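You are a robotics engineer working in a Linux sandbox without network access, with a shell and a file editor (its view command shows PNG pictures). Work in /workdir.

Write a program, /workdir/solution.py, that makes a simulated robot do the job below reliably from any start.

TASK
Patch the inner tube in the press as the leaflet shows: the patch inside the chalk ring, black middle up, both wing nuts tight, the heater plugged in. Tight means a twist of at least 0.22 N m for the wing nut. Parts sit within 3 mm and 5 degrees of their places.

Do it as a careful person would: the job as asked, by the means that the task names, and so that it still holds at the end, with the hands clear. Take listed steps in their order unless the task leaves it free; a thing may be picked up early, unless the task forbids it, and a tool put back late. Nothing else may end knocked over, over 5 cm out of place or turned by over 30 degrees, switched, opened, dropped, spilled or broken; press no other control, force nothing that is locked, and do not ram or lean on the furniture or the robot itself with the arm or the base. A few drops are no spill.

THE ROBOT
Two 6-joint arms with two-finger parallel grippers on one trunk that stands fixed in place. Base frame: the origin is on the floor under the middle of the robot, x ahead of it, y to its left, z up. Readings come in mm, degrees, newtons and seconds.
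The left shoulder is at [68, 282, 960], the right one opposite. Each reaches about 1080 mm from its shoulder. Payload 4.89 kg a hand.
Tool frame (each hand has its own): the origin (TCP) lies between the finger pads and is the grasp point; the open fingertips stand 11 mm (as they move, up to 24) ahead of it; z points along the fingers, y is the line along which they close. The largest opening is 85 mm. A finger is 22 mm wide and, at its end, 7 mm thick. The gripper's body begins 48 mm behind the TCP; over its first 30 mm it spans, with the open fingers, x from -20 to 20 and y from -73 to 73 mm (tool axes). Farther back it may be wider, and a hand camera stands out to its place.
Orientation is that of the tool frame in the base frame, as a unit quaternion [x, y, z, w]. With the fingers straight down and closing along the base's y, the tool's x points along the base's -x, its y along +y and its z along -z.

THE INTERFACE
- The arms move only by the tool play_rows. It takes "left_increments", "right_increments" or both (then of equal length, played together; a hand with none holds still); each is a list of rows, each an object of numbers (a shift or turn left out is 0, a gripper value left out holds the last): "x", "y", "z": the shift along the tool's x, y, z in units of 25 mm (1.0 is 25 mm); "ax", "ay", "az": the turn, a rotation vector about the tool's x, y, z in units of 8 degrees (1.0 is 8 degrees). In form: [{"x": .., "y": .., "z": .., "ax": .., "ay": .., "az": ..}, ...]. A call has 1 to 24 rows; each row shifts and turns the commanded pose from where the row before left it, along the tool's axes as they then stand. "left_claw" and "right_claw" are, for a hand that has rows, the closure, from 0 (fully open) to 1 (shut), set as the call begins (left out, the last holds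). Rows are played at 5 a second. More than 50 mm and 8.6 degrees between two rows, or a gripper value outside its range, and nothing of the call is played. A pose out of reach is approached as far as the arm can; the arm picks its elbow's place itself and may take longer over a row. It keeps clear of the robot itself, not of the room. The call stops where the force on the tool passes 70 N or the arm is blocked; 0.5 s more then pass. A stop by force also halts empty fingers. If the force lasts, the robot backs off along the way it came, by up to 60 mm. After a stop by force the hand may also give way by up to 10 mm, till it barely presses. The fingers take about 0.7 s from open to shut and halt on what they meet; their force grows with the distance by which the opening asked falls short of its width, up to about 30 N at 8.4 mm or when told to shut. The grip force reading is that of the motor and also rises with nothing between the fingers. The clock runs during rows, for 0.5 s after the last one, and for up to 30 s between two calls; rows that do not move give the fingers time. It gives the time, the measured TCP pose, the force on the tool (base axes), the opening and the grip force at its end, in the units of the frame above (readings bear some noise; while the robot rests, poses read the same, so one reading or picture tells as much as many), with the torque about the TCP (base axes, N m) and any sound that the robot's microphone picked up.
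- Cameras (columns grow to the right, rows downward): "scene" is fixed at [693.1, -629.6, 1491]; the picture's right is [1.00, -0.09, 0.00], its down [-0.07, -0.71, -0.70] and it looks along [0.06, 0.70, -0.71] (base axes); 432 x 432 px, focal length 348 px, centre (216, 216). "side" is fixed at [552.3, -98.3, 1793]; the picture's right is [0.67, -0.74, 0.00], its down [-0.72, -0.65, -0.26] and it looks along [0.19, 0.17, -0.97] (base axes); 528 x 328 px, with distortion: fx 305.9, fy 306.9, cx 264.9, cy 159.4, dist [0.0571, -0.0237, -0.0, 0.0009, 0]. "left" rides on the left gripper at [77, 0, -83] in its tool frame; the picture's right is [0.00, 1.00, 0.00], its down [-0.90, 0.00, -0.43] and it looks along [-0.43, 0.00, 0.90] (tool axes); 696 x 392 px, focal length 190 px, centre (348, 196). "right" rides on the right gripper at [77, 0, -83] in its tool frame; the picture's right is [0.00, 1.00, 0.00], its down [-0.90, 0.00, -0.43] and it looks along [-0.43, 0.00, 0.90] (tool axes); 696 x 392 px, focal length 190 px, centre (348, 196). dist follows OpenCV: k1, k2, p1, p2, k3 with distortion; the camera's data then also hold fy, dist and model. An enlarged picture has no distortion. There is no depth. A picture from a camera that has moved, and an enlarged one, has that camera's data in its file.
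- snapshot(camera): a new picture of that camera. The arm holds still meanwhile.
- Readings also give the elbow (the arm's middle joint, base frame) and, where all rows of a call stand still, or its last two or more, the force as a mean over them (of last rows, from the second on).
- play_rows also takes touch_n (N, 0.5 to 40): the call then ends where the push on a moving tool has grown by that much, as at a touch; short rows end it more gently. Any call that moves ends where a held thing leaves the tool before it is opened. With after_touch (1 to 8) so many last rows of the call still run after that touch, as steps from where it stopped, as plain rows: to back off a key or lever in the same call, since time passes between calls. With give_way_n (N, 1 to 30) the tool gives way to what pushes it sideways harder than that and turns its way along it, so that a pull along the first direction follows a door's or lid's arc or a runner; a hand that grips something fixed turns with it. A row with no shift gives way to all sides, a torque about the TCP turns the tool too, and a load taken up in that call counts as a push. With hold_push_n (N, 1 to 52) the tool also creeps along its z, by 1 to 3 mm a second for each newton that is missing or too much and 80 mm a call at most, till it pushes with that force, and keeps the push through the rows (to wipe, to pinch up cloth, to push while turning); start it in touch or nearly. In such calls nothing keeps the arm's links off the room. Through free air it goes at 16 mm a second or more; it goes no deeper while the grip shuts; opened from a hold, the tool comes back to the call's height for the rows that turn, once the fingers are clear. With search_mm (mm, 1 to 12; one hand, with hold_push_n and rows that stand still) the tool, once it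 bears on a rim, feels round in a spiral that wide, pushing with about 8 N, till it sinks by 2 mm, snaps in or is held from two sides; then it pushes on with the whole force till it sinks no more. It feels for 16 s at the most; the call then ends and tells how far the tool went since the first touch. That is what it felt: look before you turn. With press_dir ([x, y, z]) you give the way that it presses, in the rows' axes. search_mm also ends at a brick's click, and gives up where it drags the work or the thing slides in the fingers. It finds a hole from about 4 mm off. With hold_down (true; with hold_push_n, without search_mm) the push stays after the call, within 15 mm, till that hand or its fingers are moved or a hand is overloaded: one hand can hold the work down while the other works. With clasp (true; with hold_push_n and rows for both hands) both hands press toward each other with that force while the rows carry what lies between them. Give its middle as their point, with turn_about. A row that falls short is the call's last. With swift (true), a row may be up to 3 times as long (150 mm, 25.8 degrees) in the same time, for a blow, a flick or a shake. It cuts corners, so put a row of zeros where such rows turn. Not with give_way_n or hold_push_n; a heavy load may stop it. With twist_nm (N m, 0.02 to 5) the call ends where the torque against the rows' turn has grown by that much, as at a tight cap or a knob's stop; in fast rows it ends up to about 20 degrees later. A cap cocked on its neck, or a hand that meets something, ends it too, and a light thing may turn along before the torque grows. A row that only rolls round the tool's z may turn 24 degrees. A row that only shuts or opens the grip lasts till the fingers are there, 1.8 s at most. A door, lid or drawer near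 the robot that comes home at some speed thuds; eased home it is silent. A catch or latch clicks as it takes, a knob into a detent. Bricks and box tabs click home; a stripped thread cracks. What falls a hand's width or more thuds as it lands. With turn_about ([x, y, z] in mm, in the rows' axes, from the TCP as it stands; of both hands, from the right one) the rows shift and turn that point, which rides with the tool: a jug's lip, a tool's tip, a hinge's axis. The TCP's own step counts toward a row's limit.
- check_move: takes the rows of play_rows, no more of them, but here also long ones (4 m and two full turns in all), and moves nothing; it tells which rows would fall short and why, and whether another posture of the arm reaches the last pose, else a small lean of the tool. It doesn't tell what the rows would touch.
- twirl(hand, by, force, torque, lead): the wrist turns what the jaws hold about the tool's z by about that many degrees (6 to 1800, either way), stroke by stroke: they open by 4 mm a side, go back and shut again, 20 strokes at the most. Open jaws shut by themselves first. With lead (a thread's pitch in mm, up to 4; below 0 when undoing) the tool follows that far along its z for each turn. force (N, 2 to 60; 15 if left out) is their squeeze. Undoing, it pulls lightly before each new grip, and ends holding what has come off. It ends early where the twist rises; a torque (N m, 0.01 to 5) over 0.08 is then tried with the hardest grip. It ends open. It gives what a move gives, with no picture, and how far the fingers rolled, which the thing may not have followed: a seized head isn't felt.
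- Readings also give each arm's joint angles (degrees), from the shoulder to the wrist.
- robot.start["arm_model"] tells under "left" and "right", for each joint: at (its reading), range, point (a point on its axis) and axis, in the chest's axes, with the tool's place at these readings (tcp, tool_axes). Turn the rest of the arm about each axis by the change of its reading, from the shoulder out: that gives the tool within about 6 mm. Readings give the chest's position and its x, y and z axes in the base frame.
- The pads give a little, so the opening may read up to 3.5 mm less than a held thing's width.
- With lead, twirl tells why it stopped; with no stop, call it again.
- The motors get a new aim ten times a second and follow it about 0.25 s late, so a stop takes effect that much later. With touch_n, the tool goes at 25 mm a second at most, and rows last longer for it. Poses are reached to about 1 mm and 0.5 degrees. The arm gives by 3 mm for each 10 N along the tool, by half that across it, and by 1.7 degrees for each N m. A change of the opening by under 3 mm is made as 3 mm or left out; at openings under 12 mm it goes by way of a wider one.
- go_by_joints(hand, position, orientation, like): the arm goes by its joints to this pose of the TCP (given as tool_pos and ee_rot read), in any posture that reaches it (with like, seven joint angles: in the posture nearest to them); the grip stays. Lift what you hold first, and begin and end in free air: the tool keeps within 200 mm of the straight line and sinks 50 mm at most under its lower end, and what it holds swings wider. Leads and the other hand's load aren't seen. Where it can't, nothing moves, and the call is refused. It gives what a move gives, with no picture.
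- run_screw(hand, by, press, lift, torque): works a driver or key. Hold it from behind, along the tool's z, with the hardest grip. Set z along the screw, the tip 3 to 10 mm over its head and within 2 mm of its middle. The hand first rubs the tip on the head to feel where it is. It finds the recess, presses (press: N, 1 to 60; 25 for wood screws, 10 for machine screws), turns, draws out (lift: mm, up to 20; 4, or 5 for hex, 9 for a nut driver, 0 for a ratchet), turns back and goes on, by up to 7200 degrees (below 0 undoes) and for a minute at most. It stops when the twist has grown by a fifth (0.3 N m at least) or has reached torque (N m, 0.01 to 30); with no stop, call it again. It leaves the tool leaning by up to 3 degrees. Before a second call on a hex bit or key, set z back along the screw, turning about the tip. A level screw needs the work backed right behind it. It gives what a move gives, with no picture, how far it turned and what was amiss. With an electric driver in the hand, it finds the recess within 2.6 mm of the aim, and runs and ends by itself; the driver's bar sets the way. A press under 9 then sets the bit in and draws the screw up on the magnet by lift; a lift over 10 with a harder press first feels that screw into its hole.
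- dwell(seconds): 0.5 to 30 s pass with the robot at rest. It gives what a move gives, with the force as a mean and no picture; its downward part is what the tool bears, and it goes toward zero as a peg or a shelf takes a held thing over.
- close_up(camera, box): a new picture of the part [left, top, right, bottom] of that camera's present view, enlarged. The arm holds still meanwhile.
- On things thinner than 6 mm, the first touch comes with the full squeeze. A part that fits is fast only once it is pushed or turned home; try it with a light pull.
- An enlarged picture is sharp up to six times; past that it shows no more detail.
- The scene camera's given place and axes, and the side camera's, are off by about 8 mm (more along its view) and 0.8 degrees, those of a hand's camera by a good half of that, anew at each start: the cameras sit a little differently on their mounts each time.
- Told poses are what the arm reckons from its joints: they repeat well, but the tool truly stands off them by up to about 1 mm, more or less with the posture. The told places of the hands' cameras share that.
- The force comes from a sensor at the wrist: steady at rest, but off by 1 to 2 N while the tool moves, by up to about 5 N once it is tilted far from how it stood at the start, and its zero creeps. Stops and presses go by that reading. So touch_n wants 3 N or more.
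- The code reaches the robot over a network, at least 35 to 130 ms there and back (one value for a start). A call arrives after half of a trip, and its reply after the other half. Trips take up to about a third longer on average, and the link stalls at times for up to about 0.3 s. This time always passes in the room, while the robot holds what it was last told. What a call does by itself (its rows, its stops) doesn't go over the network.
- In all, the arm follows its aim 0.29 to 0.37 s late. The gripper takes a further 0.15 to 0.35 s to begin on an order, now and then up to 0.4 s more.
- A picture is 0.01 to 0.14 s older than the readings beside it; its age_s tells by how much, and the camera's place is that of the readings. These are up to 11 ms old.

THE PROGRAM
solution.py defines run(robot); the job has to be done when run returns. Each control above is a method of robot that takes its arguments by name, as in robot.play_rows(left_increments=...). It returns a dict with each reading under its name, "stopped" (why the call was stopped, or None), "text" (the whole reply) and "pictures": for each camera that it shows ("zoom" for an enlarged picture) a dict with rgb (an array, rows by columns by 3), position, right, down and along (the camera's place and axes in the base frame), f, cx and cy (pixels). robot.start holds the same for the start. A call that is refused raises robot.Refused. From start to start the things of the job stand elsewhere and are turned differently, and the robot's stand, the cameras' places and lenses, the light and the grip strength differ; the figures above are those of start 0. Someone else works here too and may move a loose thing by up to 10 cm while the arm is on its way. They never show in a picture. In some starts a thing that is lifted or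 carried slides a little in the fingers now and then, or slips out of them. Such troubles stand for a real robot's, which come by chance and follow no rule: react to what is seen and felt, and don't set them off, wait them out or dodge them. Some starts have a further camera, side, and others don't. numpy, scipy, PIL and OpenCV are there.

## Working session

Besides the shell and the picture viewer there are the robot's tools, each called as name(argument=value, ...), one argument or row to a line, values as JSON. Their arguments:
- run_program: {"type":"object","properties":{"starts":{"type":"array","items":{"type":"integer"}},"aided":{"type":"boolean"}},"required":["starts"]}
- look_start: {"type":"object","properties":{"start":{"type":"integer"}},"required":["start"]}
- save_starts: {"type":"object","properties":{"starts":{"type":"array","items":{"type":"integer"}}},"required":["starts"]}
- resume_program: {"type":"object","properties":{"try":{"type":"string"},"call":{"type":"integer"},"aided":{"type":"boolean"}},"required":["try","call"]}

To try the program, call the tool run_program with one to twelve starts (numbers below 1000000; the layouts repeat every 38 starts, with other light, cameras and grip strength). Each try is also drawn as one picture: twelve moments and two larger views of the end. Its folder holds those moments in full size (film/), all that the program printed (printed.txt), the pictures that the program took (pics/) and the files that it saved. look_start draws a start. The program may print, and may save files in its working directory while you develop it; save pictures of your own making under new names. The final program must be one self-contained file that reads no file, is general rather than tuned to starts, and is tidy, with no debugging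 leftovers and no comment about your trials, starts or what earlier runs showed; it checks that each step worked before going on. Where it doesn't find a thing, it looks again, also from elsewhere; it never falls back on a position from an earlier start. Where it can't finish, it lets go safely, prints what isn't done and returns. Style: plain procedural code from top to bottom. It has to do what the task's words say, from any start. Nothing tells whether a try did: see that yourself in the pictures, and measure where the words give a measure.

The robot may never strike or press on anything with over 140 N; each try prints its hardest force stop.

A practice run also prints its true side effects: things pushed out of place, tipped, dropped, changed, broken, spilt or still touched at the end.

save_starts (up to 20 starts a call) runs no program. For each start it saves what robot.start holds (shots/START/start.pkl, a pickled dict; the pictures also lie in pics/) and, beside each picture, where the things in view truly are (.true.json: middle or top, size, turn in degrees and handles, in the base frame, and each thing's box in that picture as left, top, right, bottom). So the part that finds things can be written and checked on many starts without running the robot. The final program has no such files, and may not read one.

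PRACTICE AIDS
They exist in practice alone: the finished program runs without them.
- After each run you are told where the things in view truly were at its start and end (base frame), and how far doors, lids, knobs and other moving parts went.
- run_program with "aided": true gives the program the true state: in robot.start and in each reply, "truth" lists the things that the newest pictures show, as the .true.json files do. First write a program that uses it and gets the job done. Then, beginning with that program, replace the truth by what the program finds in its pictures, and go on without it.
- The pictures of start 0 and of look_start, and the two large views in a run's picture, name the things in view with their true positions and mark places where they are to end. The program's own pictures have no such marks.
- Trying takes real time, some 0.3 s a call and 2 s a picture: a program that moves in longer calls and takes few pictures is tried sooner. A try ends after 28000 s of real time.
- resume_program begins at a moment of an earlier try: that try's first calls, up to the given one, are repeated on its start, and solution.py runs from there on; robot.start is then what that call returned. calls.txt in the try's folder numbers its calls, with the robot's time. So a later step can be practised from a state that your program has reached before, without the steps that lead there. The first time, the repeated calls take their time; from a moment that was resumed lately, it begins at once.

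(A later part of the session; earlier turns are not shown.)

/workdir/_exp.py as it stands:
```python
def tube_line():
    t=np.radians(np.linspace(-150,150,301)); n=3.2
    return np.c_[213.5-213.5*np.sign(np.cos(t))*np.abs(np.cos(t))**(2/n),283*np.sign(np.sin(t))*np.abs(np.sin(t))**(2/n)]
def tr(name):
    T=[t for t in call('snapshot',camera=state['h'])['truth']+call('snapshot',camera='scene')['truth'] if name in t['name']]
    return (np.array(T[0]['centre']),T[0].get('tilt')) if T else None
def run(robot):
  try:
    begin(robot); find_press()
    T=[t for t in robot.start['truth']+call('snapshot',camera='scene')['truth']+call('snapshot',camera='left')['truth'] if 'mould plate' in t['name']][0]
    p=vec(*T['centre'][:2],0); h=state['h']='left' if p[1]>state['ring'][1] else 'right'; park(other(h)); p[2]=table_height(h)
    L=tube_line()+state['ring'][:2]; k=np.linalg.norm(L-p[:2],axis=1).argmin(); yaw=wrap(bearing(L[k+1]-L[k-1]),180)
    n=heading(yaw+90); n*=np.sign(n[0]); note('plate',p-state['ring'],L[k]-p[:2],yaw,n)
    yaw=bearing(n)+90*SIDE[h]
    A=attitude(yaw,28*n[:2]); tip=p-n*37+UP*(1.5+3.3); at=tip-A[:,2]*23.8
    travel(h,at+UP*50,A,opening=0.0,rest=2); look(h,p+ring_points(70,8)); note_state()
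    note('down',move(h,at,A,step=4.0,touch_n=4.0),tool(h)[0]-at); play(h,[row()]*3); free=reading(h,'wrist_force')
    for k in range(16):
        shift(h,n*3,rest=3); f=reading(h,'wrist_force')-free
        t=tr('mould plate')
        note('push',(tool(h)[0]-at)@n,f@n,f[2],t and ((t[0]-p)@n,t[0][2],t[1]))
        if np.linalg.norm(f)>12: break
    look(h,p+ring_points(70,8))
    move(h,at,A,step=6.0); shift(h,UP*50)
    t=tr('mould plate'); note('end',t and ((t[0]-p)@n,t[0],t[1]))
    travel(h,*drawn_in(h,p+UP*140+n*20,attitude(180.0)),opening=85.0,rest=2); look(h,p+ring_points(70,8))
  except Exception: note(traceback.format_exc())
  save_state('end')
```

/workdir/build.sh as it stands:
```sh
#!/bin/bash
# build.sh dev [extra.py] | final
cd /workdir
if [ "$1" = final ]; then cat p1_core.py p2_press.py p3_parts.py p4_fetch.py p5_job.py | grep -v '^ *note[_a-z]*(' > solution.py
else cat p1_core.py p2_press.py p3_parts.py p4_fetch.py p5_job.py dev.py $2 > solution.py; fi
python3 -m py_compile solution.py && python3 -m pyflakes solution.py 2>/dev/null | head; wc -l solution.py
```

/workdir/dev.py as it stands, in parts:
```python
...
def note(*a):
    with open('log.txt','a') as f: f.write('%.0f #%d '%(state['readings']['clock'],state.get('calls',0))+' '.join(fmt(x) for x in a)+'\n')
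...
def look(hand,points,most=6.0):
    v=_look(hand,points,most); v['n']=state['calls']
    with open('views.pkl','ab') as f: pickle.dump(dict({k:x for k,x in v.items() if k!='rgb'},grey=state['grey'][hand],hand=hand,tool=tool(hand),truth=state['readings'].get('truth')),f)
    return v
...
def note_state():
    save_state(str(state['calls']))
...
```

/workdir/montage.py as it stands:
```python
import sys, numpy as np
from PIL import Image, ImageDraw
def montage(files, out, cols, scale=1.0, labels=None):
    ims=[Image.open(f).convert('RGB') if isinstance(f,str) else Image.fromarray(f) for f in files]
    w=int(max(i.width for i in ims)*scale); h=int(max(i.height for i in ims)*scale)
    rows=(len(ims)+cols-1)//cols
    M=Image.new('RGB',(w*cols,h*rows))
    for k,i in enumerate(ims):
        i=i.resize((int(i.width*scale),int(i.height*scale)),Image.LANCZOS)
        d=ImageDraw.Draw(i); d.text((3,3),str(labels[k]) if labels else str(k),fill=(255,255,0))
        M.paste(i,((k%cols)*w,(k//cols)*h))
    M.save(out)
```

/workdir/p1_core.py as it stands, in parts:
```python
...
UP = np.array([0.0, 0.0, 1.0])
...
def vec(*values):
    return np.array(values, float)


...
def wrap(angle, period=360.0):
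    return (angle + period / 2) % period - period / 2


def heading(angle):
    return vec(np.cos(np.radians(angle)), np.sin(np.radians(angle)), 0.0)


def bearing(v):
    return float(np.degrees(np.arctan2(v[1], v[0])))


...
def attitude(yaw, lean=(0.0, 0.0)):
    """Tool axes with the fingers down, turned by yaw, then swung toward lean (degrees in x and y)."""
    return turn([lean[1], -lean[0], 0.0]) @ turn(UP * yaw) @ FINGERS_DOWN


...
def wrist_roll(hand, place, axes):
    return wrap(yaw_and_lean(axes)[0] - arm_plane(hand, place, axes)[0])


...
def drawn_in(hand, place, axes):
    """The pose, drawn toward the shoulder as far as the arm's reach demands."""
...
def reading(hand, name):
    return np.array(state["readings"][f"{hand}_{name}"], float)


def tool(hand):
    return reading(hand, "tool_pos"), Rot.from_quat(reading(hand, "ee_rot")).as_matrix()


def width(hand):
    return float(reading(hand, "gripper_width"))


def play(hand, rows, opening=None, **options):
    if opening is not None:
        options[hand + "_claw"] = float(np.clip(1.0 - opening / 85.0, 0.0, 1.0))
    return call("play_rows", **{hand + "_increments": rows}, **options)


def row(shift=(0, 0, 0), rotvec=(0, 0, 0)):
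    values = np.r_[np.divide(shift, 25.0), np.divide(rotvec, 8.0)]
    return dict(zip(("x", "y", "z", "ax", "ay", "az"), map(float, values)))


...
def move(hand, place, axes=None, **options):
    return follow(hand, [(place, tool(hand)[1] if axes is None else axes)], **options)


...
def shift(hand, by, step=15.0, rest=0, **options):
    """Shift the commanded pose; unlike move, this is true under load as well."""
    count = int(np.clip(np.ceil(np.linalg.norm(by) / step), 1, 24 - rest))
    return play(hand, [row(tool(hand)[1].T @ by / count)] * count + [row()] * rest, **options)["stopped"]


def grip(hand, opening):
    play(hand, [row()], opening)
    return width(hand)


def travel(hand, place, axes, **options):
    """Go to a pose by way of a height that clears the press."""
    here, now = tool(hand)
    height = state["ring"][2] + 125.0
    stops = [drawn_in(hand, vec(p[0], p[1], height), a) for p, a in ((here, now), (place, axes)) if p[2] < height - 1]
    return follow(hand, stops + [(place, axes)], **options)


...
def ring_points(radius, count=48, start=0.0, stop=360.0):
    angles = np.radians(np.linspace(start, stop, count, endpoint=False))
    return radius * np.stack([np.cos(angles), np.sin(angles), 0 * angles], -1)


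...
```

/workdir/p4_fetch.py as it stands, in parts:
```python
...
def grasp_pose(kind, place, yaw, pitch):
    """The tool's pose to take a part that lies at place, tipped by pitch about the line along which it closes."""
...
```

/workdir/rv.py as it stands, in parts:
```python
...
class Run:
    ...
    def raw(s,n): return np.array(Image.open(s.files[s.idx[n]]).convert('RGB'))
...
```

run_program(
  starts=[1,3,16],
  aided=true,
)

```text
start 1: the program ran to its end; ended at 92 s after 83 calls; force stops 0; side effects: none; picture: runs/032_start1/film.png
truly, at the start (base frame, mm): rubber patch middle [604.0, 108.0, 761.0], turned -78.0 degrees; round mould plate middle [761.0, 135.0, 744.0], turned 122.0 degrees; heater block middle [722.0, 274.0, 762.0], turned -88.0 degrees; clamp bar middle [676.0, -339.0, 745.0], turned 102.0 degrees; wing nut middle [602.0, -29.0, 750.0], turned 21.0 degrees; wing nut middle [647.0, -210.0, 750.0], turned -19.0 degrees; heater plug middle [859.0, -194.0, 749.0], turned 95.0 degrees; blue lead middle [629.0, 461.0, 743.0]; blue plug middle [726.0, 438.0, 746.0], turned -90.0 degrees; blue plug middle [726.0, 484.0, 746.0], turned -90.0 degrees; patch rest middle [604.0, 108.0, 750.0], turned -78.0 degrees; orange lead middle [629.0, 559.0, 743.0]; orange plug middle [726.0, 536.0, 746.0], turned -90.0 degrees
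truly, at the end (base frame, mm): rubber patch middle [604.0, 108.0, 761.0], turned -78.0 degrees; round mould plate middle [792.0, 124.0, 744.0], turned 116.0 degrees; heater block middle [722.0, 274.0, 762.0], turned -88.0 degrees; clamp bar middle [676.0, -339.0, 745.0], turned 102.0 degrees; wing nut middle [602.0, -29.0, 750.0], turned 21.0 degrees; wing nut middle [647.0, -210.0, 750.0], turned -19.0 degrees; heater plug middle [859.0, -194.0, 749.0], turned 95.0 degrees; patch rest middle [604.0, 108.0, 750.0], turned -78.0 degrees; punctured inner tube middle [958.0, -67.0, 760.0]; blue plug middle [726.0, 438.0, 746.0], turned -90.0 degrees; leaflet middle [1102.0, -40.0, 1033.0], turned -90.0 degrees; blue plug middle [726.0, 484.0, 746.0], turned -90.0 degrees; heater lead middle [941.0, -200.0, 744.0]; blue lead middle [629.0, 461.0, 743.0]; orange plug middle [726.0, 536.0, 746.0], turned -90.0 degrees

start 3: the program ran to its end; ended at 78 s after 50 calls; force stops 0; side effects: none; picture: runs/032_start3/film.png
truly, at the start (base frame, mm): rubber patch middle [722.0, 3.0, 761.0], turned -110.0 degrees; round mould plate middle [855.0, 58.0, 744.0], turned -97.0 degrees; heater block middle [796.0, 197.0, 762.0], turned 88.0 degrees; clamp bar middle [813.0, -342.0, 745.0], turned -108.0 degrees; wing nut middle [685.0, -134.0, 750.0], turned 133.0 degrees; wing nut middle [747.0, -84.0, 750.0], turned 46.0 degrees; heater plug middle [938.0, -246.0, 749.0], turned 84.0 degrees; blue lead middle [729.0, 411.0, 743.0]; patch rest middle [722.0, 3.0, 750.0], turned -110.0 degrees; blue plug middle [826.0, 388.0, 746.0], turned -90.0 degrees; blue plug middle [826.0, 434.0, 746.0], turned -90.0 degrees; orange lead middle [729.0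, 509.0, 743.0]
truly, at the end (base frame, mm): rubber patch middle [722.0, 3.0, 761.0], turned -110.0 degrees; round mould plate middle [857.0, 63.0, 744.0], turned -95.0 degrees; heater block middle [796.0, 197.0, 762.0], turned 88.0 degrees; clamp bar middle [813.0, -342.0, 745.0], turned -108.0 degrees; wing nut middle [685.0, -134.0, 750.0], turned 133.0 degrees; wing nut middle [747.0, -84.0, 750.0], turned 46.0 degrees; heater plug middle [938.0, -246.0, 749.0], turned 84.0 degrees; patch rest middle [722.0, 3.0, 750.0], turned -110.0 degrees; punctured inner tube middle [1054.0, -115.0, 761.0]; blue plug middle [826.0, 388.0, 746.0], turned -90.0 degrees; heater lead middle [1021.0, -251.0, 744.0]; leaflet middle [1194.0, -115.0, 1033.0], turned -90.0 degrees; blue plug middle [826.0, 434.0, 746.0], turned -90.0 degrees; blue lead middle [729.0, 411.0, 743.0]

start 16: the program ran to its end; ended at 75 s after 50 calls; force stops 0; side effects: none; picture: runs/032_start16/film.png
truly, at the start (base frame, mm): rubber patch middle [584.0, 5.0, 761.0], turned -85.0 degrees; round mould plate middle [749.0, -279.0, 744.0], turned -30.0 degrees; heater block middle [630.0, 168.0, 762.0], turned -179.0 degrees; clamp bar middle [747.0, -410.0, 745.0], turned 138.0 degrees; wing nut middle [613.0, -118.0, 750.0], turned -83.0 degrees; wing nut middle [612.0, -357.0, 750.0], turned 147.0 degrees; heater plug middle [836.0, -266.0, 749.0], turned 92.0 degrees; patch rest middle [584.0, 5.0, 750.0], turned -85.0 degrees; heater lead middle [924.0, -256.0, 744.0]
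truly, at the end (base frame, mm): rubber patch middle [584.0, 5.0, 761.0], turned -85.0 degrees; round mould plate middle [754.0, -285.0, 744.0], turned -30.0 degrees; heater block middle [630.0, 168.0, 762.0], turned -179.0 degrees; clamp bar middle [747.0, -410.0, 745.0], turned 138.0 degrees; wing nut middle [613.0, -118.0, 750.0], turned -83.0 degrees; wing nut middle [612.0, -357.0, 750.0], turned 147.0 degrees; heater plug middle [836.0, -266.0, 749.0], turned 92.0 degrees; heater lead middle [924.0, -256.0, 744.0]; punctured inner tube middle [953.0, -115.0, 761.0]; patch rest middle [584.0, 5.0, 750.0], turned -85.0 degrees; blue lead middle [629.0, 411.0, 743.0]; orange lead middle [629.0, 509.0, 743.0]; blue plug middle [726.0, 434.0, 746.0], turned -90.0 degrees; leaflet middle [1097.0, -19.0, 1033.0], turned -90.0 degrees; orange plug middle [726.0, 486.0, 746.0], turned -90.0 degrees; blue plug middle [726.0, 388.0, 746.0], turned -90.0 degrees
```

```bash
cd /workdir && for s in 1 3 16; do sed -n '/ plate /,$p' runs/032_start$s/log.txt | cut -c1-120; done; python3 - <<'E'
from rv import *
ims=[];lab=[]
for s in (1,3,16):
    R=Run('032_%d'%s)
    for m in R.meta[-2:]: ims.append(R.raw(m['n'])); lab.append('%d #%d'%(s,m['n']))
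montage(ims,'m1.png',2,0.7,lab)
E
```

```text
45 #28 plate [21.0 199.9 -40.0] [4.0 0.05] 65.20 [0.91 -0.42 -0.00]
56 #32 down None [0.53 -0.11 0.23]
58 #36 push 3.01 -0.88 -0.40 (-0.42 744.00 1)
60 #39 push 6.33 -0.94 -0.80 (-0.42 744.00 0)
62 #42 push 8.86 -1.48 1.60 (0.98 744.00 0)
63 #45 push 11.09 -3.92 2.10 (3.70 744.00 0)
65 #48 push 14.22 -2.93 -0.60 (6.84 744.00 0)
66 #51 push 17.40 -3.82 -1.10 (10.40 744.00 0)
68 #54 push 19.80 -4.48 -1.60 (13.55 744.00 0)
70 #57 push 22.21 -5.90 -2.30 (16.69 744.00 0)
71 #60 push 25.20 -6.77 -2.80 (19.83 744.00 0)
73 #63 push 27.75 -7.68 -2.70 (22.07 744.00 0)
74 #66 push 30.21 -9.44 -2.50 (24.72 744.00 0)
76 #69 push 32.84 -10.32 -3.20 (27.38 744.00 0)
78 #72 push 36.27 -11.12 -4.10 (30.52 744.00 0)
79 #75 push 38.81 -12.04 -4.10 (32.75 744.00 0)
83 #80 end (32.75 [792.0 124.0 744.0] 0)
47 #28 plate [14.1 172.5 -40.0] [0.72 0.23] 73.38 [0.96 -0.29 -0.00]
58 #32 down None [0.26 -0.28 0.08]
61 #36 push 2.52 -3.88 -0.60 (-0.57 744.00 0)
63 #39 push 3.83 -8.88 -2.80 (-0.86 744.00 0)
65 #42 push 4.61 -16.47 -2.00 (-0.19 744.00 0)
68 #47 end (0.49 [857.0 63.0 744.0] 1)
50 #29 plate [8.8 -164.0 -40.7] [2.93 2.68] -76.07 [0.97 0.24 0.00]
57 #32 down None [0.46 -0.41 0.25]
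60 #36 push 3.11 -0.24 -0.40 (0.73 744.00 0)
62 #39 push 4.69 -3.37 0.40 (2.43 744.00 0)
63 #42 push 5.08 -12.37 -0.20 (2.92 744.00 0)
66 #47 end (3.41 [754.0 -285.0 744.0] 0)
```

View /workdir/m1.png

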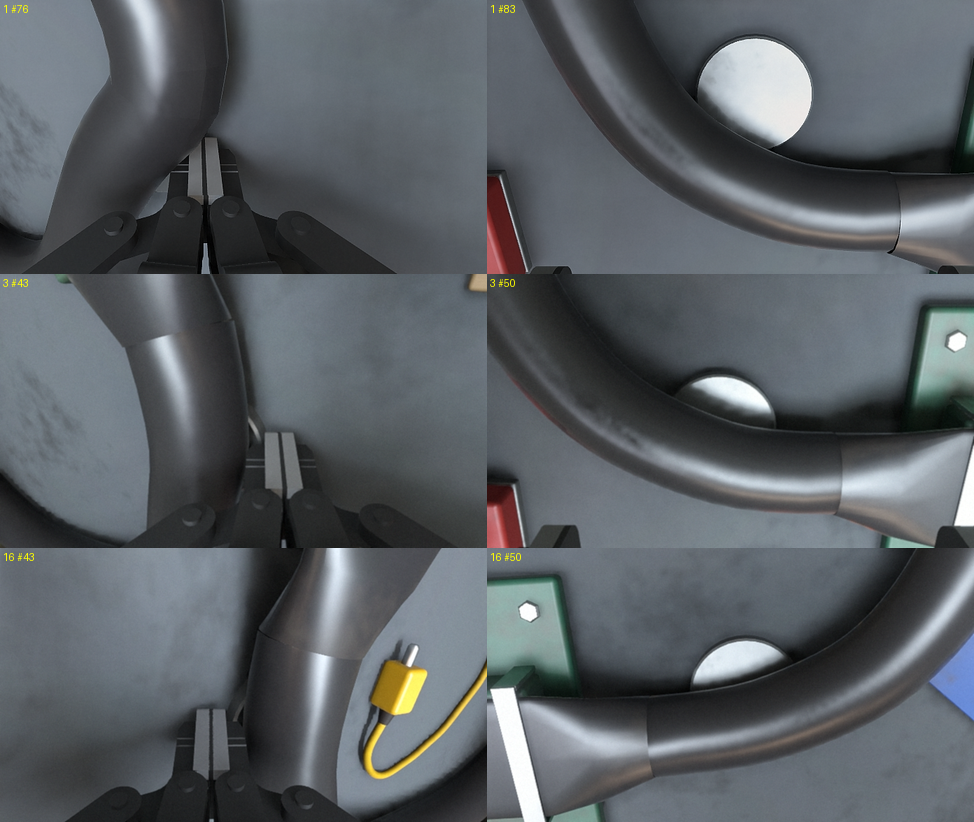

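```bash
cd /workdir
python3 - <<'E'
s=open('/workdir/_exp.py').read()
a=s.index("    yaw=bearing(n)+90"); b=s.index("  except Exception")
s=s[:a]+'''    yaw=wrap(yaw,180); yaw=min((yaw,yaw-180,yaw+180),key=lambda y:abs(wrist_roll(h,p,attitude(y))))
    at,A=grasp_pose('plate',p,yaw,0.0)
    travel(h,at+UP*60,A,opening=70.0,rest=2); look(h,p+ring_points(70,8)); note_state()
    note('down',move(h,at,A,step=4.0,touch_n=4.0),tool(h)[0]-at); play(h,[row()]*3); free=reading(h,'wrist_force')
    note('grip',grip(h,0.0),reading(h,'wrist_force')-free)
    T=tube_line(); s=np.sign(T[k,1]); goal=np.abs(T[:,1]-s*max(205,abs(T[k,1]))+1000*(T[:,0]>200)).argmin()
    d=vec(*(T[goal]-T[k]),0); n2=heading(bearing(T[goal+1]-T[goal-1])+90); n2*=-np.sign(n2[0])
    for leg,cnt in ((d,6),(n2*42,7)):
      for j in range(cnt):
        shift(h,leg/cnt,step=3,rest=2); f=reading(h,'wrist_force')-free
        t=tr('mould plate')
        note('drag',tool(h)[0]-at,f,width(h),t and (t[0]-p,t[1]))
        if np.linalg.norm(f)>25: break
    look(h,p+ring_points(70,8))
    grip(h,85); shift(h,UP*60,step=6)
    t=tr('mould plate'); note('end',t and (t[0]-p,t[1]))
    travel(h,*drawn_in(h,p+UP*140+n*20,attitude(0.0)),opening=85.0,rest=2); look(h,p+ring_points(90,8))
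'''+s[b:]
open('/workdir/_exp.py','w').write(s)
E
./build.sh dev _exp.py
```

```text
1271 solution.py
```

run_program(
  starts=[3,16],
  aided=true,
)

```text
start 3: the program ran to its end; ended at 96 s after 80 calls; force stops 0; side effects: none; picture: runs/033_start3/film.png
truly, at the start (base frame, mm): rubber patch middle [722.0, 3.0, 761.0], turned -110.0 degrees; round mould plate middle [855.0, 58.0, 744.0], turned -97.0 degrees; heater block middle [796.0, 197.0, 762.0], turned 88.0 degrees; clamp bar middle [813.0, -342.0, 745.0], turned -108.0 degrees; wing nut middle [685.0, -134.0, 750.0], turned 133.0 degrees; wing nut middle [747.0, -84.0, 750.0], turned 46.0 degrees; heater plug middle [938.0, -246.0, 749.0], turned 84.0 degrees; blue lead middle [729.0, 411.0, 743.0]; patch rest middle [722.0, 3.0, 750.0], turned -110.0 degrees; blue plug middle [826.0, 388.0, 746.0], turned -90.0 degrees; blue plug middle [826.0, 434.0, 746.0], turned -90.0 degrees; orange lead middle [729.0, 509.0, 743.0]
truly, at the end (base frame, mm): rubber patch middle [722.0, 3.0, 761.0], turned -110.0 degrees; round mould plate middle [833.0, 107.0, 744.0], turned -96.0 degrees; heater block middle [796.0, 197.0, 762.0], turned 88.0 degrees; clamp bar middle [813.0, -342.0, 745.0], turned -108.0 degrees; wing nut middle [685.0, -134.0, 750.0], turned 133.0 degrees; wing nut middle [747.0, -84.0, 750.0], turned 46.0 degrees; heater plug middle [938.0, -246.0, 749.0], turned 84.0 degrees; patch rest middle [722.0, 3.0, 750.0], turned -110.0 degrees; punctured inner tube middle [1046.0, -114.0, 762.0]; heater lead middle [1021.0, -251.0, 744.0]; blue plug middle [826.0, 388.0, 746.0], turned -90.0 degrees; leaflet middle [1194.0, -115.0, 1033.0], turned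 -90.0 degrees; blue plug middle [826.0, 434.0, 746.0], turned -90.0 degrees; blue lead middle [729.0, 411.0, 743.0]

start 16: the program ran to its end; ended at 92 s after 80 calls; force stops 0; side effects: none; picture: runs/033_start16/film.png
truly, at the start (base frame, mm): rubber patch middle [584.0, 5.0, 761.0], turned -85.0 degrees; round mould plate middle [749.0, -279.0, 744.0], turned -30.0 degrees; heater block middle [630.0, 168.0, 762.0], turned -179.0 degrees; clamp bar middle [747.0, -410.0, 745.0], turned 138.0 degrees; wing nut middle [613.0, -118.0, 750.0], turned -83.0 degrees; wing nut middle [612.0, -357.0, 750.0], turned 147.0 degrees; heater plug middle [836.0, -266.0, 749.0], turned 92.0 degrees; patch rest middle [584.0, 5.0, 750.0], turned -85.0 degrees; heater lead middle [924.0, -256.0, 744.0]
truly, at the end (base frame, mm): rubber patch middle [584.0, 5.0, 761.0], turned -85.0 degrees; round mould plate middle [732.0, -342.0, 744.0], turned -31.0 degrees; heater block middle [630.0, 168.0, 762.0], turned -179.0 degrees; clamp bar middle [748.0, -411.0, 745.0], turned 137.0 degrees; wing nut middle [613.0, -118.0, 750.0], turned -83.0 degrees; wing nut middle [612.0, -357.0, 750.0], turned 147.0 degrees; heater plug middle [836.0, -266.0, 749.0], turned 92.0 degrees; heater lead middle [924.0, -256.0, 744.0]; punctured inner tube middle [945.0, -116.0, 761.0]; patch rest middle [584.0, 5.0, 750.0], turned -85.0 degrees; blue lead middle [629.0, 411.0, 743.0]; orange lead middle [629.0, 509.0, 743.0]; blue plug middle [726.0, 434.0, 746.0], turned -90.0 degrees; orange plug middle [726.0, 486.0, 746.0], turned -90.0 degrees; blue plug middle [726.0, 388.0, 746.0], turned -90.0 degrees; leaflet middle [1097.0, -19.0, 1033.0],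 turned -90.0 degrees
```

```bash
cd /workdir && for s in 3 16; do sed -n '/ plate /,$p' runs/033_start$s/log.txt | cut -c1-120; done; python3 - <<'E'
from rv import *
ims=[];lab=[]
for s in (3,16):
    R=Run('033_%d'%s)
    for m in R.meta[-3:]: ims.append(R.raw(m['n'])); lab.append('%d #%d'%(s,m['n']))
montage(ims,'m1.png',3,0.6,lab)
E
```

```text
47 #28 plate [14.0 172.4 -40.0] [0.86 0.36] 73.38 [0.96 -0.29 -0.00]
58 #32 down None [-0.20 0.00 -0.44]
62 #34 grip 53.70 [-7.0 2.60 2.60]
64 #37 drag [-1.60 1.90 0.86] [-9.1 -6.2 2.20] 53.70 ([-1.00 3.0 3.4] 0)
65 #40 drag [0.10 6.1 0.76] [-11.1 -8.3 2.00] 53.70 ([1.00 7.0 3.4] 0)
67 #43 drag [6.4 18.7 1.06] [0.10 4.4 2.10] 53.70 ([7.0 20.0 3.4] 1)
69 #46 drag [8.1 22.1 1.16] [-3.7 -0.70 2.10] 53.70 ([8.0 23.0 3.4] 1)
71 #49 drag [9.5 25.8 1.06] [-3.5 -3.6 1.30] 53.70 ([10.0 27.0 3.4] 1)
72 #52 drag [12.1 32.9 1.36] [-2.30 -2.00 1.70] 53.70 ([12.0 34.0 3.4] 0)
74 #55 drag [7.8 36.8 1.46] [3.0 -0.50 1.20] 53.70 ([8.0 38.0 3.4] 1)
76 #58 drag [2.80 39.5 1.56] [3.3 -0.40 1.60] 53.70 ([3.0 40.0 3.4] 1)
78 #61 drag [-2.40 42.3 1.36] [3.6 0.10 2.10] 53.70 ([-3.0 43.0 3.4] 0)
80 #64 drag [-8.3 44.6 1.16] [2.40 -2.50 1.90] 53.70 ([-8.0 46.0 3.4] 0)
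82 #67 drag [-13.5 46.3 1.16] [4.0 -6.1 1.80] 53.70 ([-13.0 47.0 3.4] 0)
84 #70 drag [-18.6 46.7 1.26] [5.9 -10.2 1.10] 53.70 ([-19.0 48.0 3.4] 0)
86 #73 drag [-23.5 48.8 1.46] [8.0 -12.8 1.00] 53.70 ([-23.0 50.0 3.4] 0)
92 #78 end ([-22.0 49.0 3.4] 1)
49 #29 plate [8.9 -164.0 -41.0] [2.85 2.76] -76.07 [0.97 0.24 0.00]
57 #32 down None [0.40 0.60 -0.57]
61 #34 grip 53.50 [1.40 0.10 -0.30]
62 #37 drag [1.40 -1.40 -0.47] [-2.90 13.9 -0.70] 53.50 ([3.0 -5.0 4.5] 0)
64 #40 drag [1.80 -5.5 -0.07] [-8.8 21.0 0.70] 53.50 ([3.0 -9.0 4.5] 0)
66 #43 drag [4.7 -16.0 0.03] [-7.9 12.3 0.30] 53.50 ([6.0 -19.0 4.5] 0)
68 #46 drag [11.0 -29.2 0.53] [-0.30 1.50 0.80] 53.50 ([12.0 -32.0 4.5] 1)
70 #49 drag [12.8 -35.3 0.33] [-2.90 3.8 2.90] 53.50 ([14.0 -38.0 4.5] 1)
72 #52 drag [16.1 -41.9 0.13] [-3.0 6.1 2.60] 53.50 ([17.0 -45.0 4.5] 0)
73 #55 drag [12.1 -45.9 0.43] [2.60 2.00 1.20] 53.50 ([13.0 -49.0 4.5] 1)
75 #58 drag [6.5 -49.5 0.33] [3.2 0.90 1.60] 53.50 ([8.0 -53.0 4.5] 0)
76 #61 drag [1.60 -51.8 0.13] [3.3 1.90 1.30] 53.50 ([3.0 -55.0 4.5] 0)
78 #64 drag [-4.0 -53.7 0.33] [1.80 4.0 2.80] 53.50 ([-3.0 -57.0 4.5] 0)
80 #67 drag [-9.3 -55.5 0.13] [1.70 6.8 3.7] 53.50 ([-8.0 -59.0 4.5] 0)
81 #70 drag [-13.8 -57.7 0.23] [4.4 9.5 0.60] 53.50 ([-13.0 -61.0 4.5] 0)
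83 #73 drag [-19.3 -60.5 0.03] [3.8 9.2 3.2] 53.50 ([-18.0 -63.0 4.5] 0)
88 #78 end ([-17.0 -63.0 4.5] 0)
```

View /workdir/m1.png

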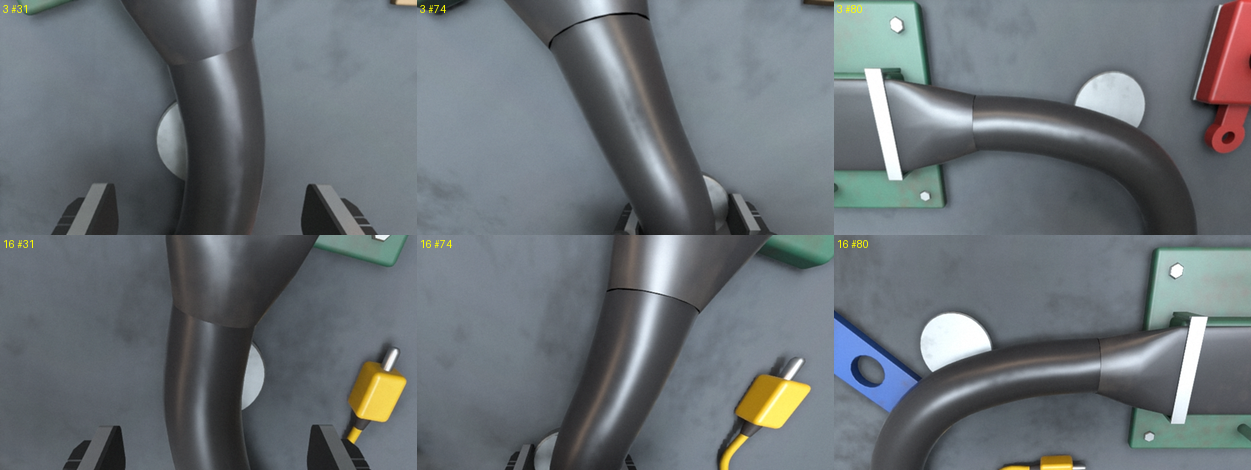

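```bash
cd /workdir
for s in 0 9 10 30; do echo == $s; sed -n '/STEP plug/,$p' runs/025_start$s/log.txt | grep -v likely | tail -15 | cut -d' ' -f2- | cut -c1-110; done
```

```text
== 0
#406 push 7.67 [0.20 -1.20 19.7] [-0.10 -0.03 -0.04]
#407 push 8.01 [-2.60 -1.30 21.0] [-0.13 -0.05 -0.07]
#408 push 8.21 [-0.30 -1.50 22.2] [-0.11 -0.13 -0.06]
#409   SOUND heard: snap
#409 push 12.07 [0.60 -0.30 18.0] [-0.15 -0.16 -0.07]
#410 push 12.04 [0.40 1.50 19.1] [-0.18 -0.18 -0.04]
#411 push 12.11 [-0.50 -1.20 22.6] [-0.21 -0.11 -0.06]
#412 push 12.07 [0.00 1.30 23.9] [-0.23 -0.15 -0.05]
#413 push 12.07 [-0.70 0.90 25.7] [-0.22 -0.16 -0.04]
#414 push 12.15 [-0.30 0.80 27.3] [-0.25 -0.11 -0.06]
#415 push 12.15 [-1.50 -1.50 29.4] [-0.31 -0.11 -0.11]
#416 push 12.15 [-1.20 0.50 31.3] [-0.30 -0.06 -0.08]
#417 relaxed 12.17 [1.70 2.50 14.3]
#420 side (1.00 0.78 0.78 0.26 0.28) [-2.43 -0.04 -1.49] [0.00 1.18 -0.00]
#421   truth plug [-1.00 -0.97 -0.46] yaw -1.00 tilt 0
== 9
#428 push 8.44 [-1.30 0.10 15.1] [0.06 -0.06 0.03]
#429   SOUND heard: snap
#429 push 12.12 [0.70 1.10 11.0] [0.03 0.05 0.02]
#430 push 12.22 [-0.10 0.90 12.8] [-0.01 0.09 0.01]
#431 push 12.22 [-1.30 -1.80 14.8] [-0.08 0.13 -0.03]
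#432 push 12.22 [-0.90 0.10 18.1] [-0.03 -0.01 0.00]
#433 push 12.19 [1.70 -0.50 19.9] [-0.03 0.03 0.01]
#434 push 12.19 [-1.30 -0.30 22.1] [-0.05 0.04 -0.01]
#435 push 12.19 [-1.50 -0.50 23.8] [-0.05 0.06 0.00]
#436 push 12.21 [1.10 -0.80 25.4] [-0.07 0.03 -0.02]
#437 push 12.17 [0.60 -1.40 27.0] [-0.06 -0.04 0.00]
#438 push 12.24 [-2.40 -1.30 30.8] [-0.08 -0.04 -0.03]
#439 relaxed 12.32 [2.90 0.30 12.1]
#442 side (0.98 0.87 0.96 0.30 0.35) [-0.09 -0.06 -0.54] [-0.08 0.15 -0.05]
#443   truth plug [-0.85 -0.24 -0.39] yaw 0.00 tilt 0
== 10
#414 push 12.38 [0.00 -1.90 16.8] [0.11 -0.37 0.13]
#415 push 12.48 [2.00 -0.10 16.8] [0.21 -0.53 0.16]
#416 push 12.51 [0.30 0.40 19.4] [0.19 -0.58 0.17]
#417 push 12.68 [-3.9 -1.90 24.6] [0.12 -0.55 0.15]
#418 push 12.85 [-3.6 -1.70 25.5] [0.10 -0.63 0.14]
#419 push 13.21 [-2.90 -1.50 26.2] [0.14 -0.73 0.17]
#420 push 13.48 [5.4 2.20 22.6] [0.17 -0.74 0.20]
#421 push 13.98 [1.90 -1.00 23.8] [0.14 -0.67 0.11]
#422 push 14.68 [0.10 -1.30 26.0] [0.11 -0.70 0.10]
#423 push 15.78 [1.50 -0.60 25.8] [0.12 -0.63 0.14]
#424 push 16.35 [0.00 1.60 29.4] [0.08 -0.69 0.18]
#425 push 17.25 [-0.70 -2.00 30.3] [0.02 -0.70 0.13]
#426 relaxed 17.42 [3.7 0.40 12.8]
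#429 side (0.96 0.98 0.98 0.33 0.30) [0.29 0.02 -0.96] [0.04 -1.22 0.01]
#430   truth plug [0.06 1.01 0.05] yaw -1.00 tilt 0
== 30
#381 push 8.02 [-1.60 0.50 19.7] [-0.12 -0.47 -0.11]
#382 push 8.24 [0.30 -1.10 21.2] [-0.13 -0.63 -0.12]
#383 push 8.64 [-2.10 -0.20 23.1] [-0.11 -0.52 -0.10]
#384 push 8.75 [0.10 -1.40 24.6] [-0.14 -0.60 -0.12]
#385 push 8.91 [-0.20 0.30 26.0] [-0.11 -0.66 -0.11]
#386   SOUND heard: snap
#386 push 12.64 [2.40 1.00 21.4] [-0.08 -0.57 -0.08]
#387 push 12.64 [1.10 -1.50 24.2] [-0.14 -0.48 -0.08]
#388 push 12.64 [-0.10 -0.10 26.5] [-0.10 -0.43 -0.07]
#389 push 12.64 [0.10 0.20 27.7] [-0.11 -0.45 -0.08]
#390 push 12.70 [0.40 0.10 29.3] [-0.11 -0.44 -0.07]
#391 push 12.65 [0.40 0.00 30.8] [-0.12 -0.45 -0.09]
#392 relaxed 12.76 [3.3 1.10 14.3]
#395 side (1.00 0.98 1.00 0.22 0.28) [1.38 -0.04 1.00] [-0.07 1.97 -0.03]
#396   truth plug [0.91 -1.17 0.34] yaw 0.00 tilt 2
```

```bash
cd /workdir && wc -l p*.py dev.py && cat p1_core.py
```

```text
  257 p1_core.py
  150 p2_press.py
  147 p3_parts.py
  295 p4_fetch.py
  334 p5_job.py
   56 dev.py
 1239 total
import cv2
import numpy as np
from scipy.optimize import least_squares
from scipy.spatial.transform import Rotation as Rot

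HANDS = ("right", "left")
SIDE = {"left": 1.0, "right": -1.0}
UP = np.array([0.0, 0.0, 1.0])
FINGERS_DOWN = np.diag([-1.0, 1.0, -1.0])
WORKPLACE = np.array([770.0, -40.0, -180.0])  # middle of the first survey, from the chest

state = {}


class Trouble(Exception):
    """A step could not be done."""


def vec(*values):
    return np.array(values, float)


def unit(v):
    return v / np.linalg.norm(v)


def wrap(angle, period=360.0):
    return (angle + period / 2) % period - period / 2


def heading(angle):
    return vec(np.cos(np.radians(angle)), np.sin(np.radians(angle)), 0.0)


def bearing(v):
    return float(np.degrees(np.arctan2(v[1], v[0])))


def turn(rotvec):
    return Rot.from_rotvec(np.radians(rotvec)).as_matrix()


# ---------------------------------------------------------------- arms

def attitude(yaw, lean=(0.0, 0.0)):
    """Tool axes with the fingers down, turned by yaw, then swung toward lean (degrees in x and y)."""
    return turn([lean[1], -lean[0], 0.0]) @ turn(UP * yaw) @ FINGERS_DOWN


def yaw_and_lean(axes):
    z = axes[:, 2]
    flat = np.hypot(z[0], z[1])
    lean = z[:2] / max(flat, 1e-9) * np.degrees(np.arctan2(flat, -z[2]))
    return bearing(-(turn([-lean[1], lean[0], 0.0]) @ axes)[:, 0]), lean


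def shoulder(hand):
    return state["shoulder"][hand]


def arm_plane(hand, place, axes):
    """Bearing of the arm's plane, and the millimetres of reach to spare at a tool pose."""
    wrist = place - 242.0 * axes[:, 2] - shoulder(hand)
    angle = bearing(wrist) + SIDE[hand] * np.degrees(np.arcsin(min(134.0 / np.hypot(*wrist[:2]), 1.0)))
    joint = wrist - 100.0 * unit(np.cross(axes[:, 2], heading(angle + 90)))
    return angle, 817.0 - np.hypot(joint @ heading(angle), joint[2])


def spare_reach(hand, place, axes):
    return arm_plane(hand, place, axes)[1]


def wrist_roll(hand, place, axes):
    return wrap(yaw_and_lean(axes)[0] - arm_plane(hand, place, axes)[0])


def leaning_out(hand, place, yaw):
    """Tool axes at this yaw with the least outward lean that reaches the place."""
    outward = unit((place - shoulder(hand))[:2])
    for lean in np.arange(0.0, 30.0, 0.5):
        if spare_reach(hand, place, attitude(yaw, lean * outward)) > 1.5:
            break
    return attitude(yaw, lean * outward)


def drawn_in(hand, place, axes):
    """The pose, drawn toward the shoulder as far as the arm's reach demands."""
    inward = unit((shoulder(hand) - place) * [1, 1, 0])
    for distance in range(0, 400, 2):
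        if spare_reach(hand, place + distance * inward, axes) > 1.5:
            break
    return place + distance * inward, axes


def call(name, **arguments):
    reply = getattr(state["robot"], name)(**arguments)
    state["readings"].update(reply)
    return reply


def reading(hand, name):
    return np.array(state["readings"][f"{hand}_{name}"], float)


def tool(hand):
    return reading(hand, "tool_pos"), Rot.from_quat(reading(hand, "ee_rot")).as_matrix()


def width(hand):
    return float(reading(hand, "gripper_width"))


def play(hand, rows, opening=None, **options):
    if opening is not None:
        options[hand + "_claw"] = float(np.clip(1.0 - opening / 85.0, 0.0, 1.0))
    return call("play_rows", **{hand + "_increments": rows}, **options)


def row(shift=(0, 0, 0), rotvec=(0, 0, 0)):
    values = np.r_[np.divide(shift, 25.0), np.divide(rotvec, 8.0)]
    return dict(zip(("x", "y", "z", "ax", "ay", "az"), map(float, values)))


def rows_through(hand, poses, step=45.0, swing=8.0):
    """Rows from the present pose through the given ones, turning the way the wrist's range allows."""
    def describe(place, axes):
        roll = wrist_roll(hand, place, axes)
        return np.r_[place, arm_plane(hand, place, axes)[0] + roll, yaw_and_lean(axes)[1]]

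    place, axes = tool(hand)
    start, rows = describe(place, axes), []
    for pose in poses:
        change = describe(*pose) - start
        count = int(max(1, np.ceil(np.linalg.norm(change[:3]) / step),
                        np.ceil((abs(change[3]) + np.linalg.norm(change[4:])) / swing)))
        for k in range(1, count + 1):
            at = start + change * k / count
            next_axes = attitude(at[3], at[4:])
            rows.append(row(axes.T @ (at[:3] - place), Rot.from_matrix(axes.T @ next_axes).as_rotvec(degrees=True)))
            place, axes = at[:3], next_axes
        start = start + change
    return rows


def follow(hand, poses, opening=None, step=45.0, rest=0, **options):
    """Move through the poses; returns why the arm stopped early, or None."""
    rows = rows_through(hand, poses, step) + [row()] * rest
    for first in range(0, len(rows), 24):
        stopped = play(hand, rows[first:first + 24], opening, **options)["stopped"]
        if stopped:
            note("stopped", "touch" if "changed by as much" in stopped else stopped[:90], tool(hand)[0], reading(hand, "wrist_force"))
            return stopped
    return None


def move(hand, place, axes=None, **options):
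    return follow(hand, [(place, tool(hand)[1] if axes is None else axes)], **options)


def settle(hand, place, axes, **options):
    """Go to a pose in free air and take out what error is left."""
    for _ in range(4):
        stopped = move(hand, place, axes, **options)
        here, now = tool(hand)
        if stopped or np.linalg.norm(here - place) < 0.45 and Rot.from_matrix(now.T @ axes).magnitude() < 0.005:
            break
    return stopped


def shift(hand, by, step=15.0, rest=0, **options):
    """Shift the commanded pose; unlike move, this is true under load as well."""
    count = int(np.clip(np.ceil(np.linalg.norm(by) / step), 1, 24 - rest))
    return play(hand, [row(tool(hand)[1].T @ by / count)] * count + [row()] * rest, **options)["stopped"]


def grip(hand, opening):
    play(hand, [row()], opening)
    return width(hand)


def travel(hand, place, axes, **options):
    """Go to a pose by way of a height that clears the press."""
    here, now = tool(hand)
    height = state["ring"][2] + 125.0
    stops = [drawn_in(hand, vec(p[0], p[1], height), a) for p, a in ((here, now), (place, axes)) if p[2] < height - 1]
    return follow(hand, stops + [(place, axes)], **options)


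def park(hand):
    place = shoulder(hand) + vec(420.0, 30.0 * SIDE[hand], 120.0)
    if np.linalg.norm(tool(hand)[0] - place) > 20:
        travel(hand, place, attitude(0.0))


# ---------------------------------------------------------------- cameras

def camera_of(hand, picture):
    """A hand picture with the camera's pose corrected for how it sits on its mount."""
    axes = np.stack([picture["right"], picture["down"], picture["along"]], 1)
    view = dict(rgb=(picture["rgb"] / state["grey"][hand]).astype(np.float32),
                f=picture["f"], centre=vec(picture["cx"], picture["cy"]),
                told=(np.array(picture["position"], float), Rot.from_matrix(axes).as_matrix()))
    return remounted(view, state["mount"][hand])


def remounted(view, mount):
    place, axes = view["told"]
    return dict(view, place=place + axes @ mount[:3], axes=axes @ turn(mount[3:6]))


def project(view, points):
    local = (points - view["place"]) @ view["axes"]
    return view["centre"] + view["f"] * local[..., :2] / np.maximum(local[..., 2:], 1.0)


def sample(image, pixels, outside=cv2.BORDER_CONSTANT):
    pixels = np.clip(pixels - 0.5, -9999, 9999).astype(np.float32)
    return cv2.remap(image, pixels[..., 0], pixels[..., 1], cv2.INTER_LINEAR, borderMode=outside)


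def top_view(view, middle, half, grain):
    """The picture as a map of the level plane through middle; rows run along x, columns along y."""
    half = np.broadcast_to(half, 2)
    xs, ys = (middle[k] + np.arange(-half[k], half[k] + grain / 2, grain) for k in (0, 1))
    points = np.stack(np.broadcast_arrays(xs[:, None], ys[None, :], middle[2]), -1)
    return sample(view["rgb"], project(view, points)), points


def ring_points(radius, count=48, start=0.0, stop=360.0):
    angles = np.radians(np.linspace(start, stop, count, endpoint=False))
    return radius * np.stack([np.cos(angles), np.sin(angles), 0 * angles], -1)


def look(hand, points, most=6.0):
    """An enlarged picture that takes in the given points."""
    place, axes = tool(hand)
    mount = state["camera"][hand]
    whole = remounted(dict(mount, told=(place + axes @ mount["place"], axes @ mount["axes"])), state["mount"][hand])
    pixels = project(whole, np.reshape(points, (-1, 3)))
    frame = 2 * mount["centre"]
    low, high = np.clip(pixels.min(0), 0, frame), np.clip(pixels.max(0), 0, frame)
    half = frame / 2 * np.clip(((high - low + 4) / frame).max(), 1 / most, 0.9)
    middle = np.clip((low + high) / 2, half, frame - half)
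    box = [int(round(v)) for v in np.r_[middle - half, middle + half]]
    return camera_of(hand, call("close_up", camera=hand, box=box)["pictures"]["zoom"])


def begin(robot):
    state.update(robot=robot, readings=dict(robot.start), shoulder={}, camera={}, press={}, done=[], nuts=[], missed=[],
                 mount={hand: np.zeros(6) for hand in HANDS}, grey={hand: np.ones(3) for hand in HANDS},
                 ring=np.add(robot.start["chest position"], WORKPLACE))
    for hand in HANDS:
        state["shoulder"][hand] = np.add(robot.start["chest position"], robot.start["arm_model"][hand]["point"][0])
        place, axes = tool(hand)
        view = camera_of(hand, robot.start["pictures"][hand])
        state["camera"][hand] = dict(f=view["f"], centre=view["centre"],
                                     place=axes.T @ (view["place"] - place), axes=axes.T @ view["axes"])
```

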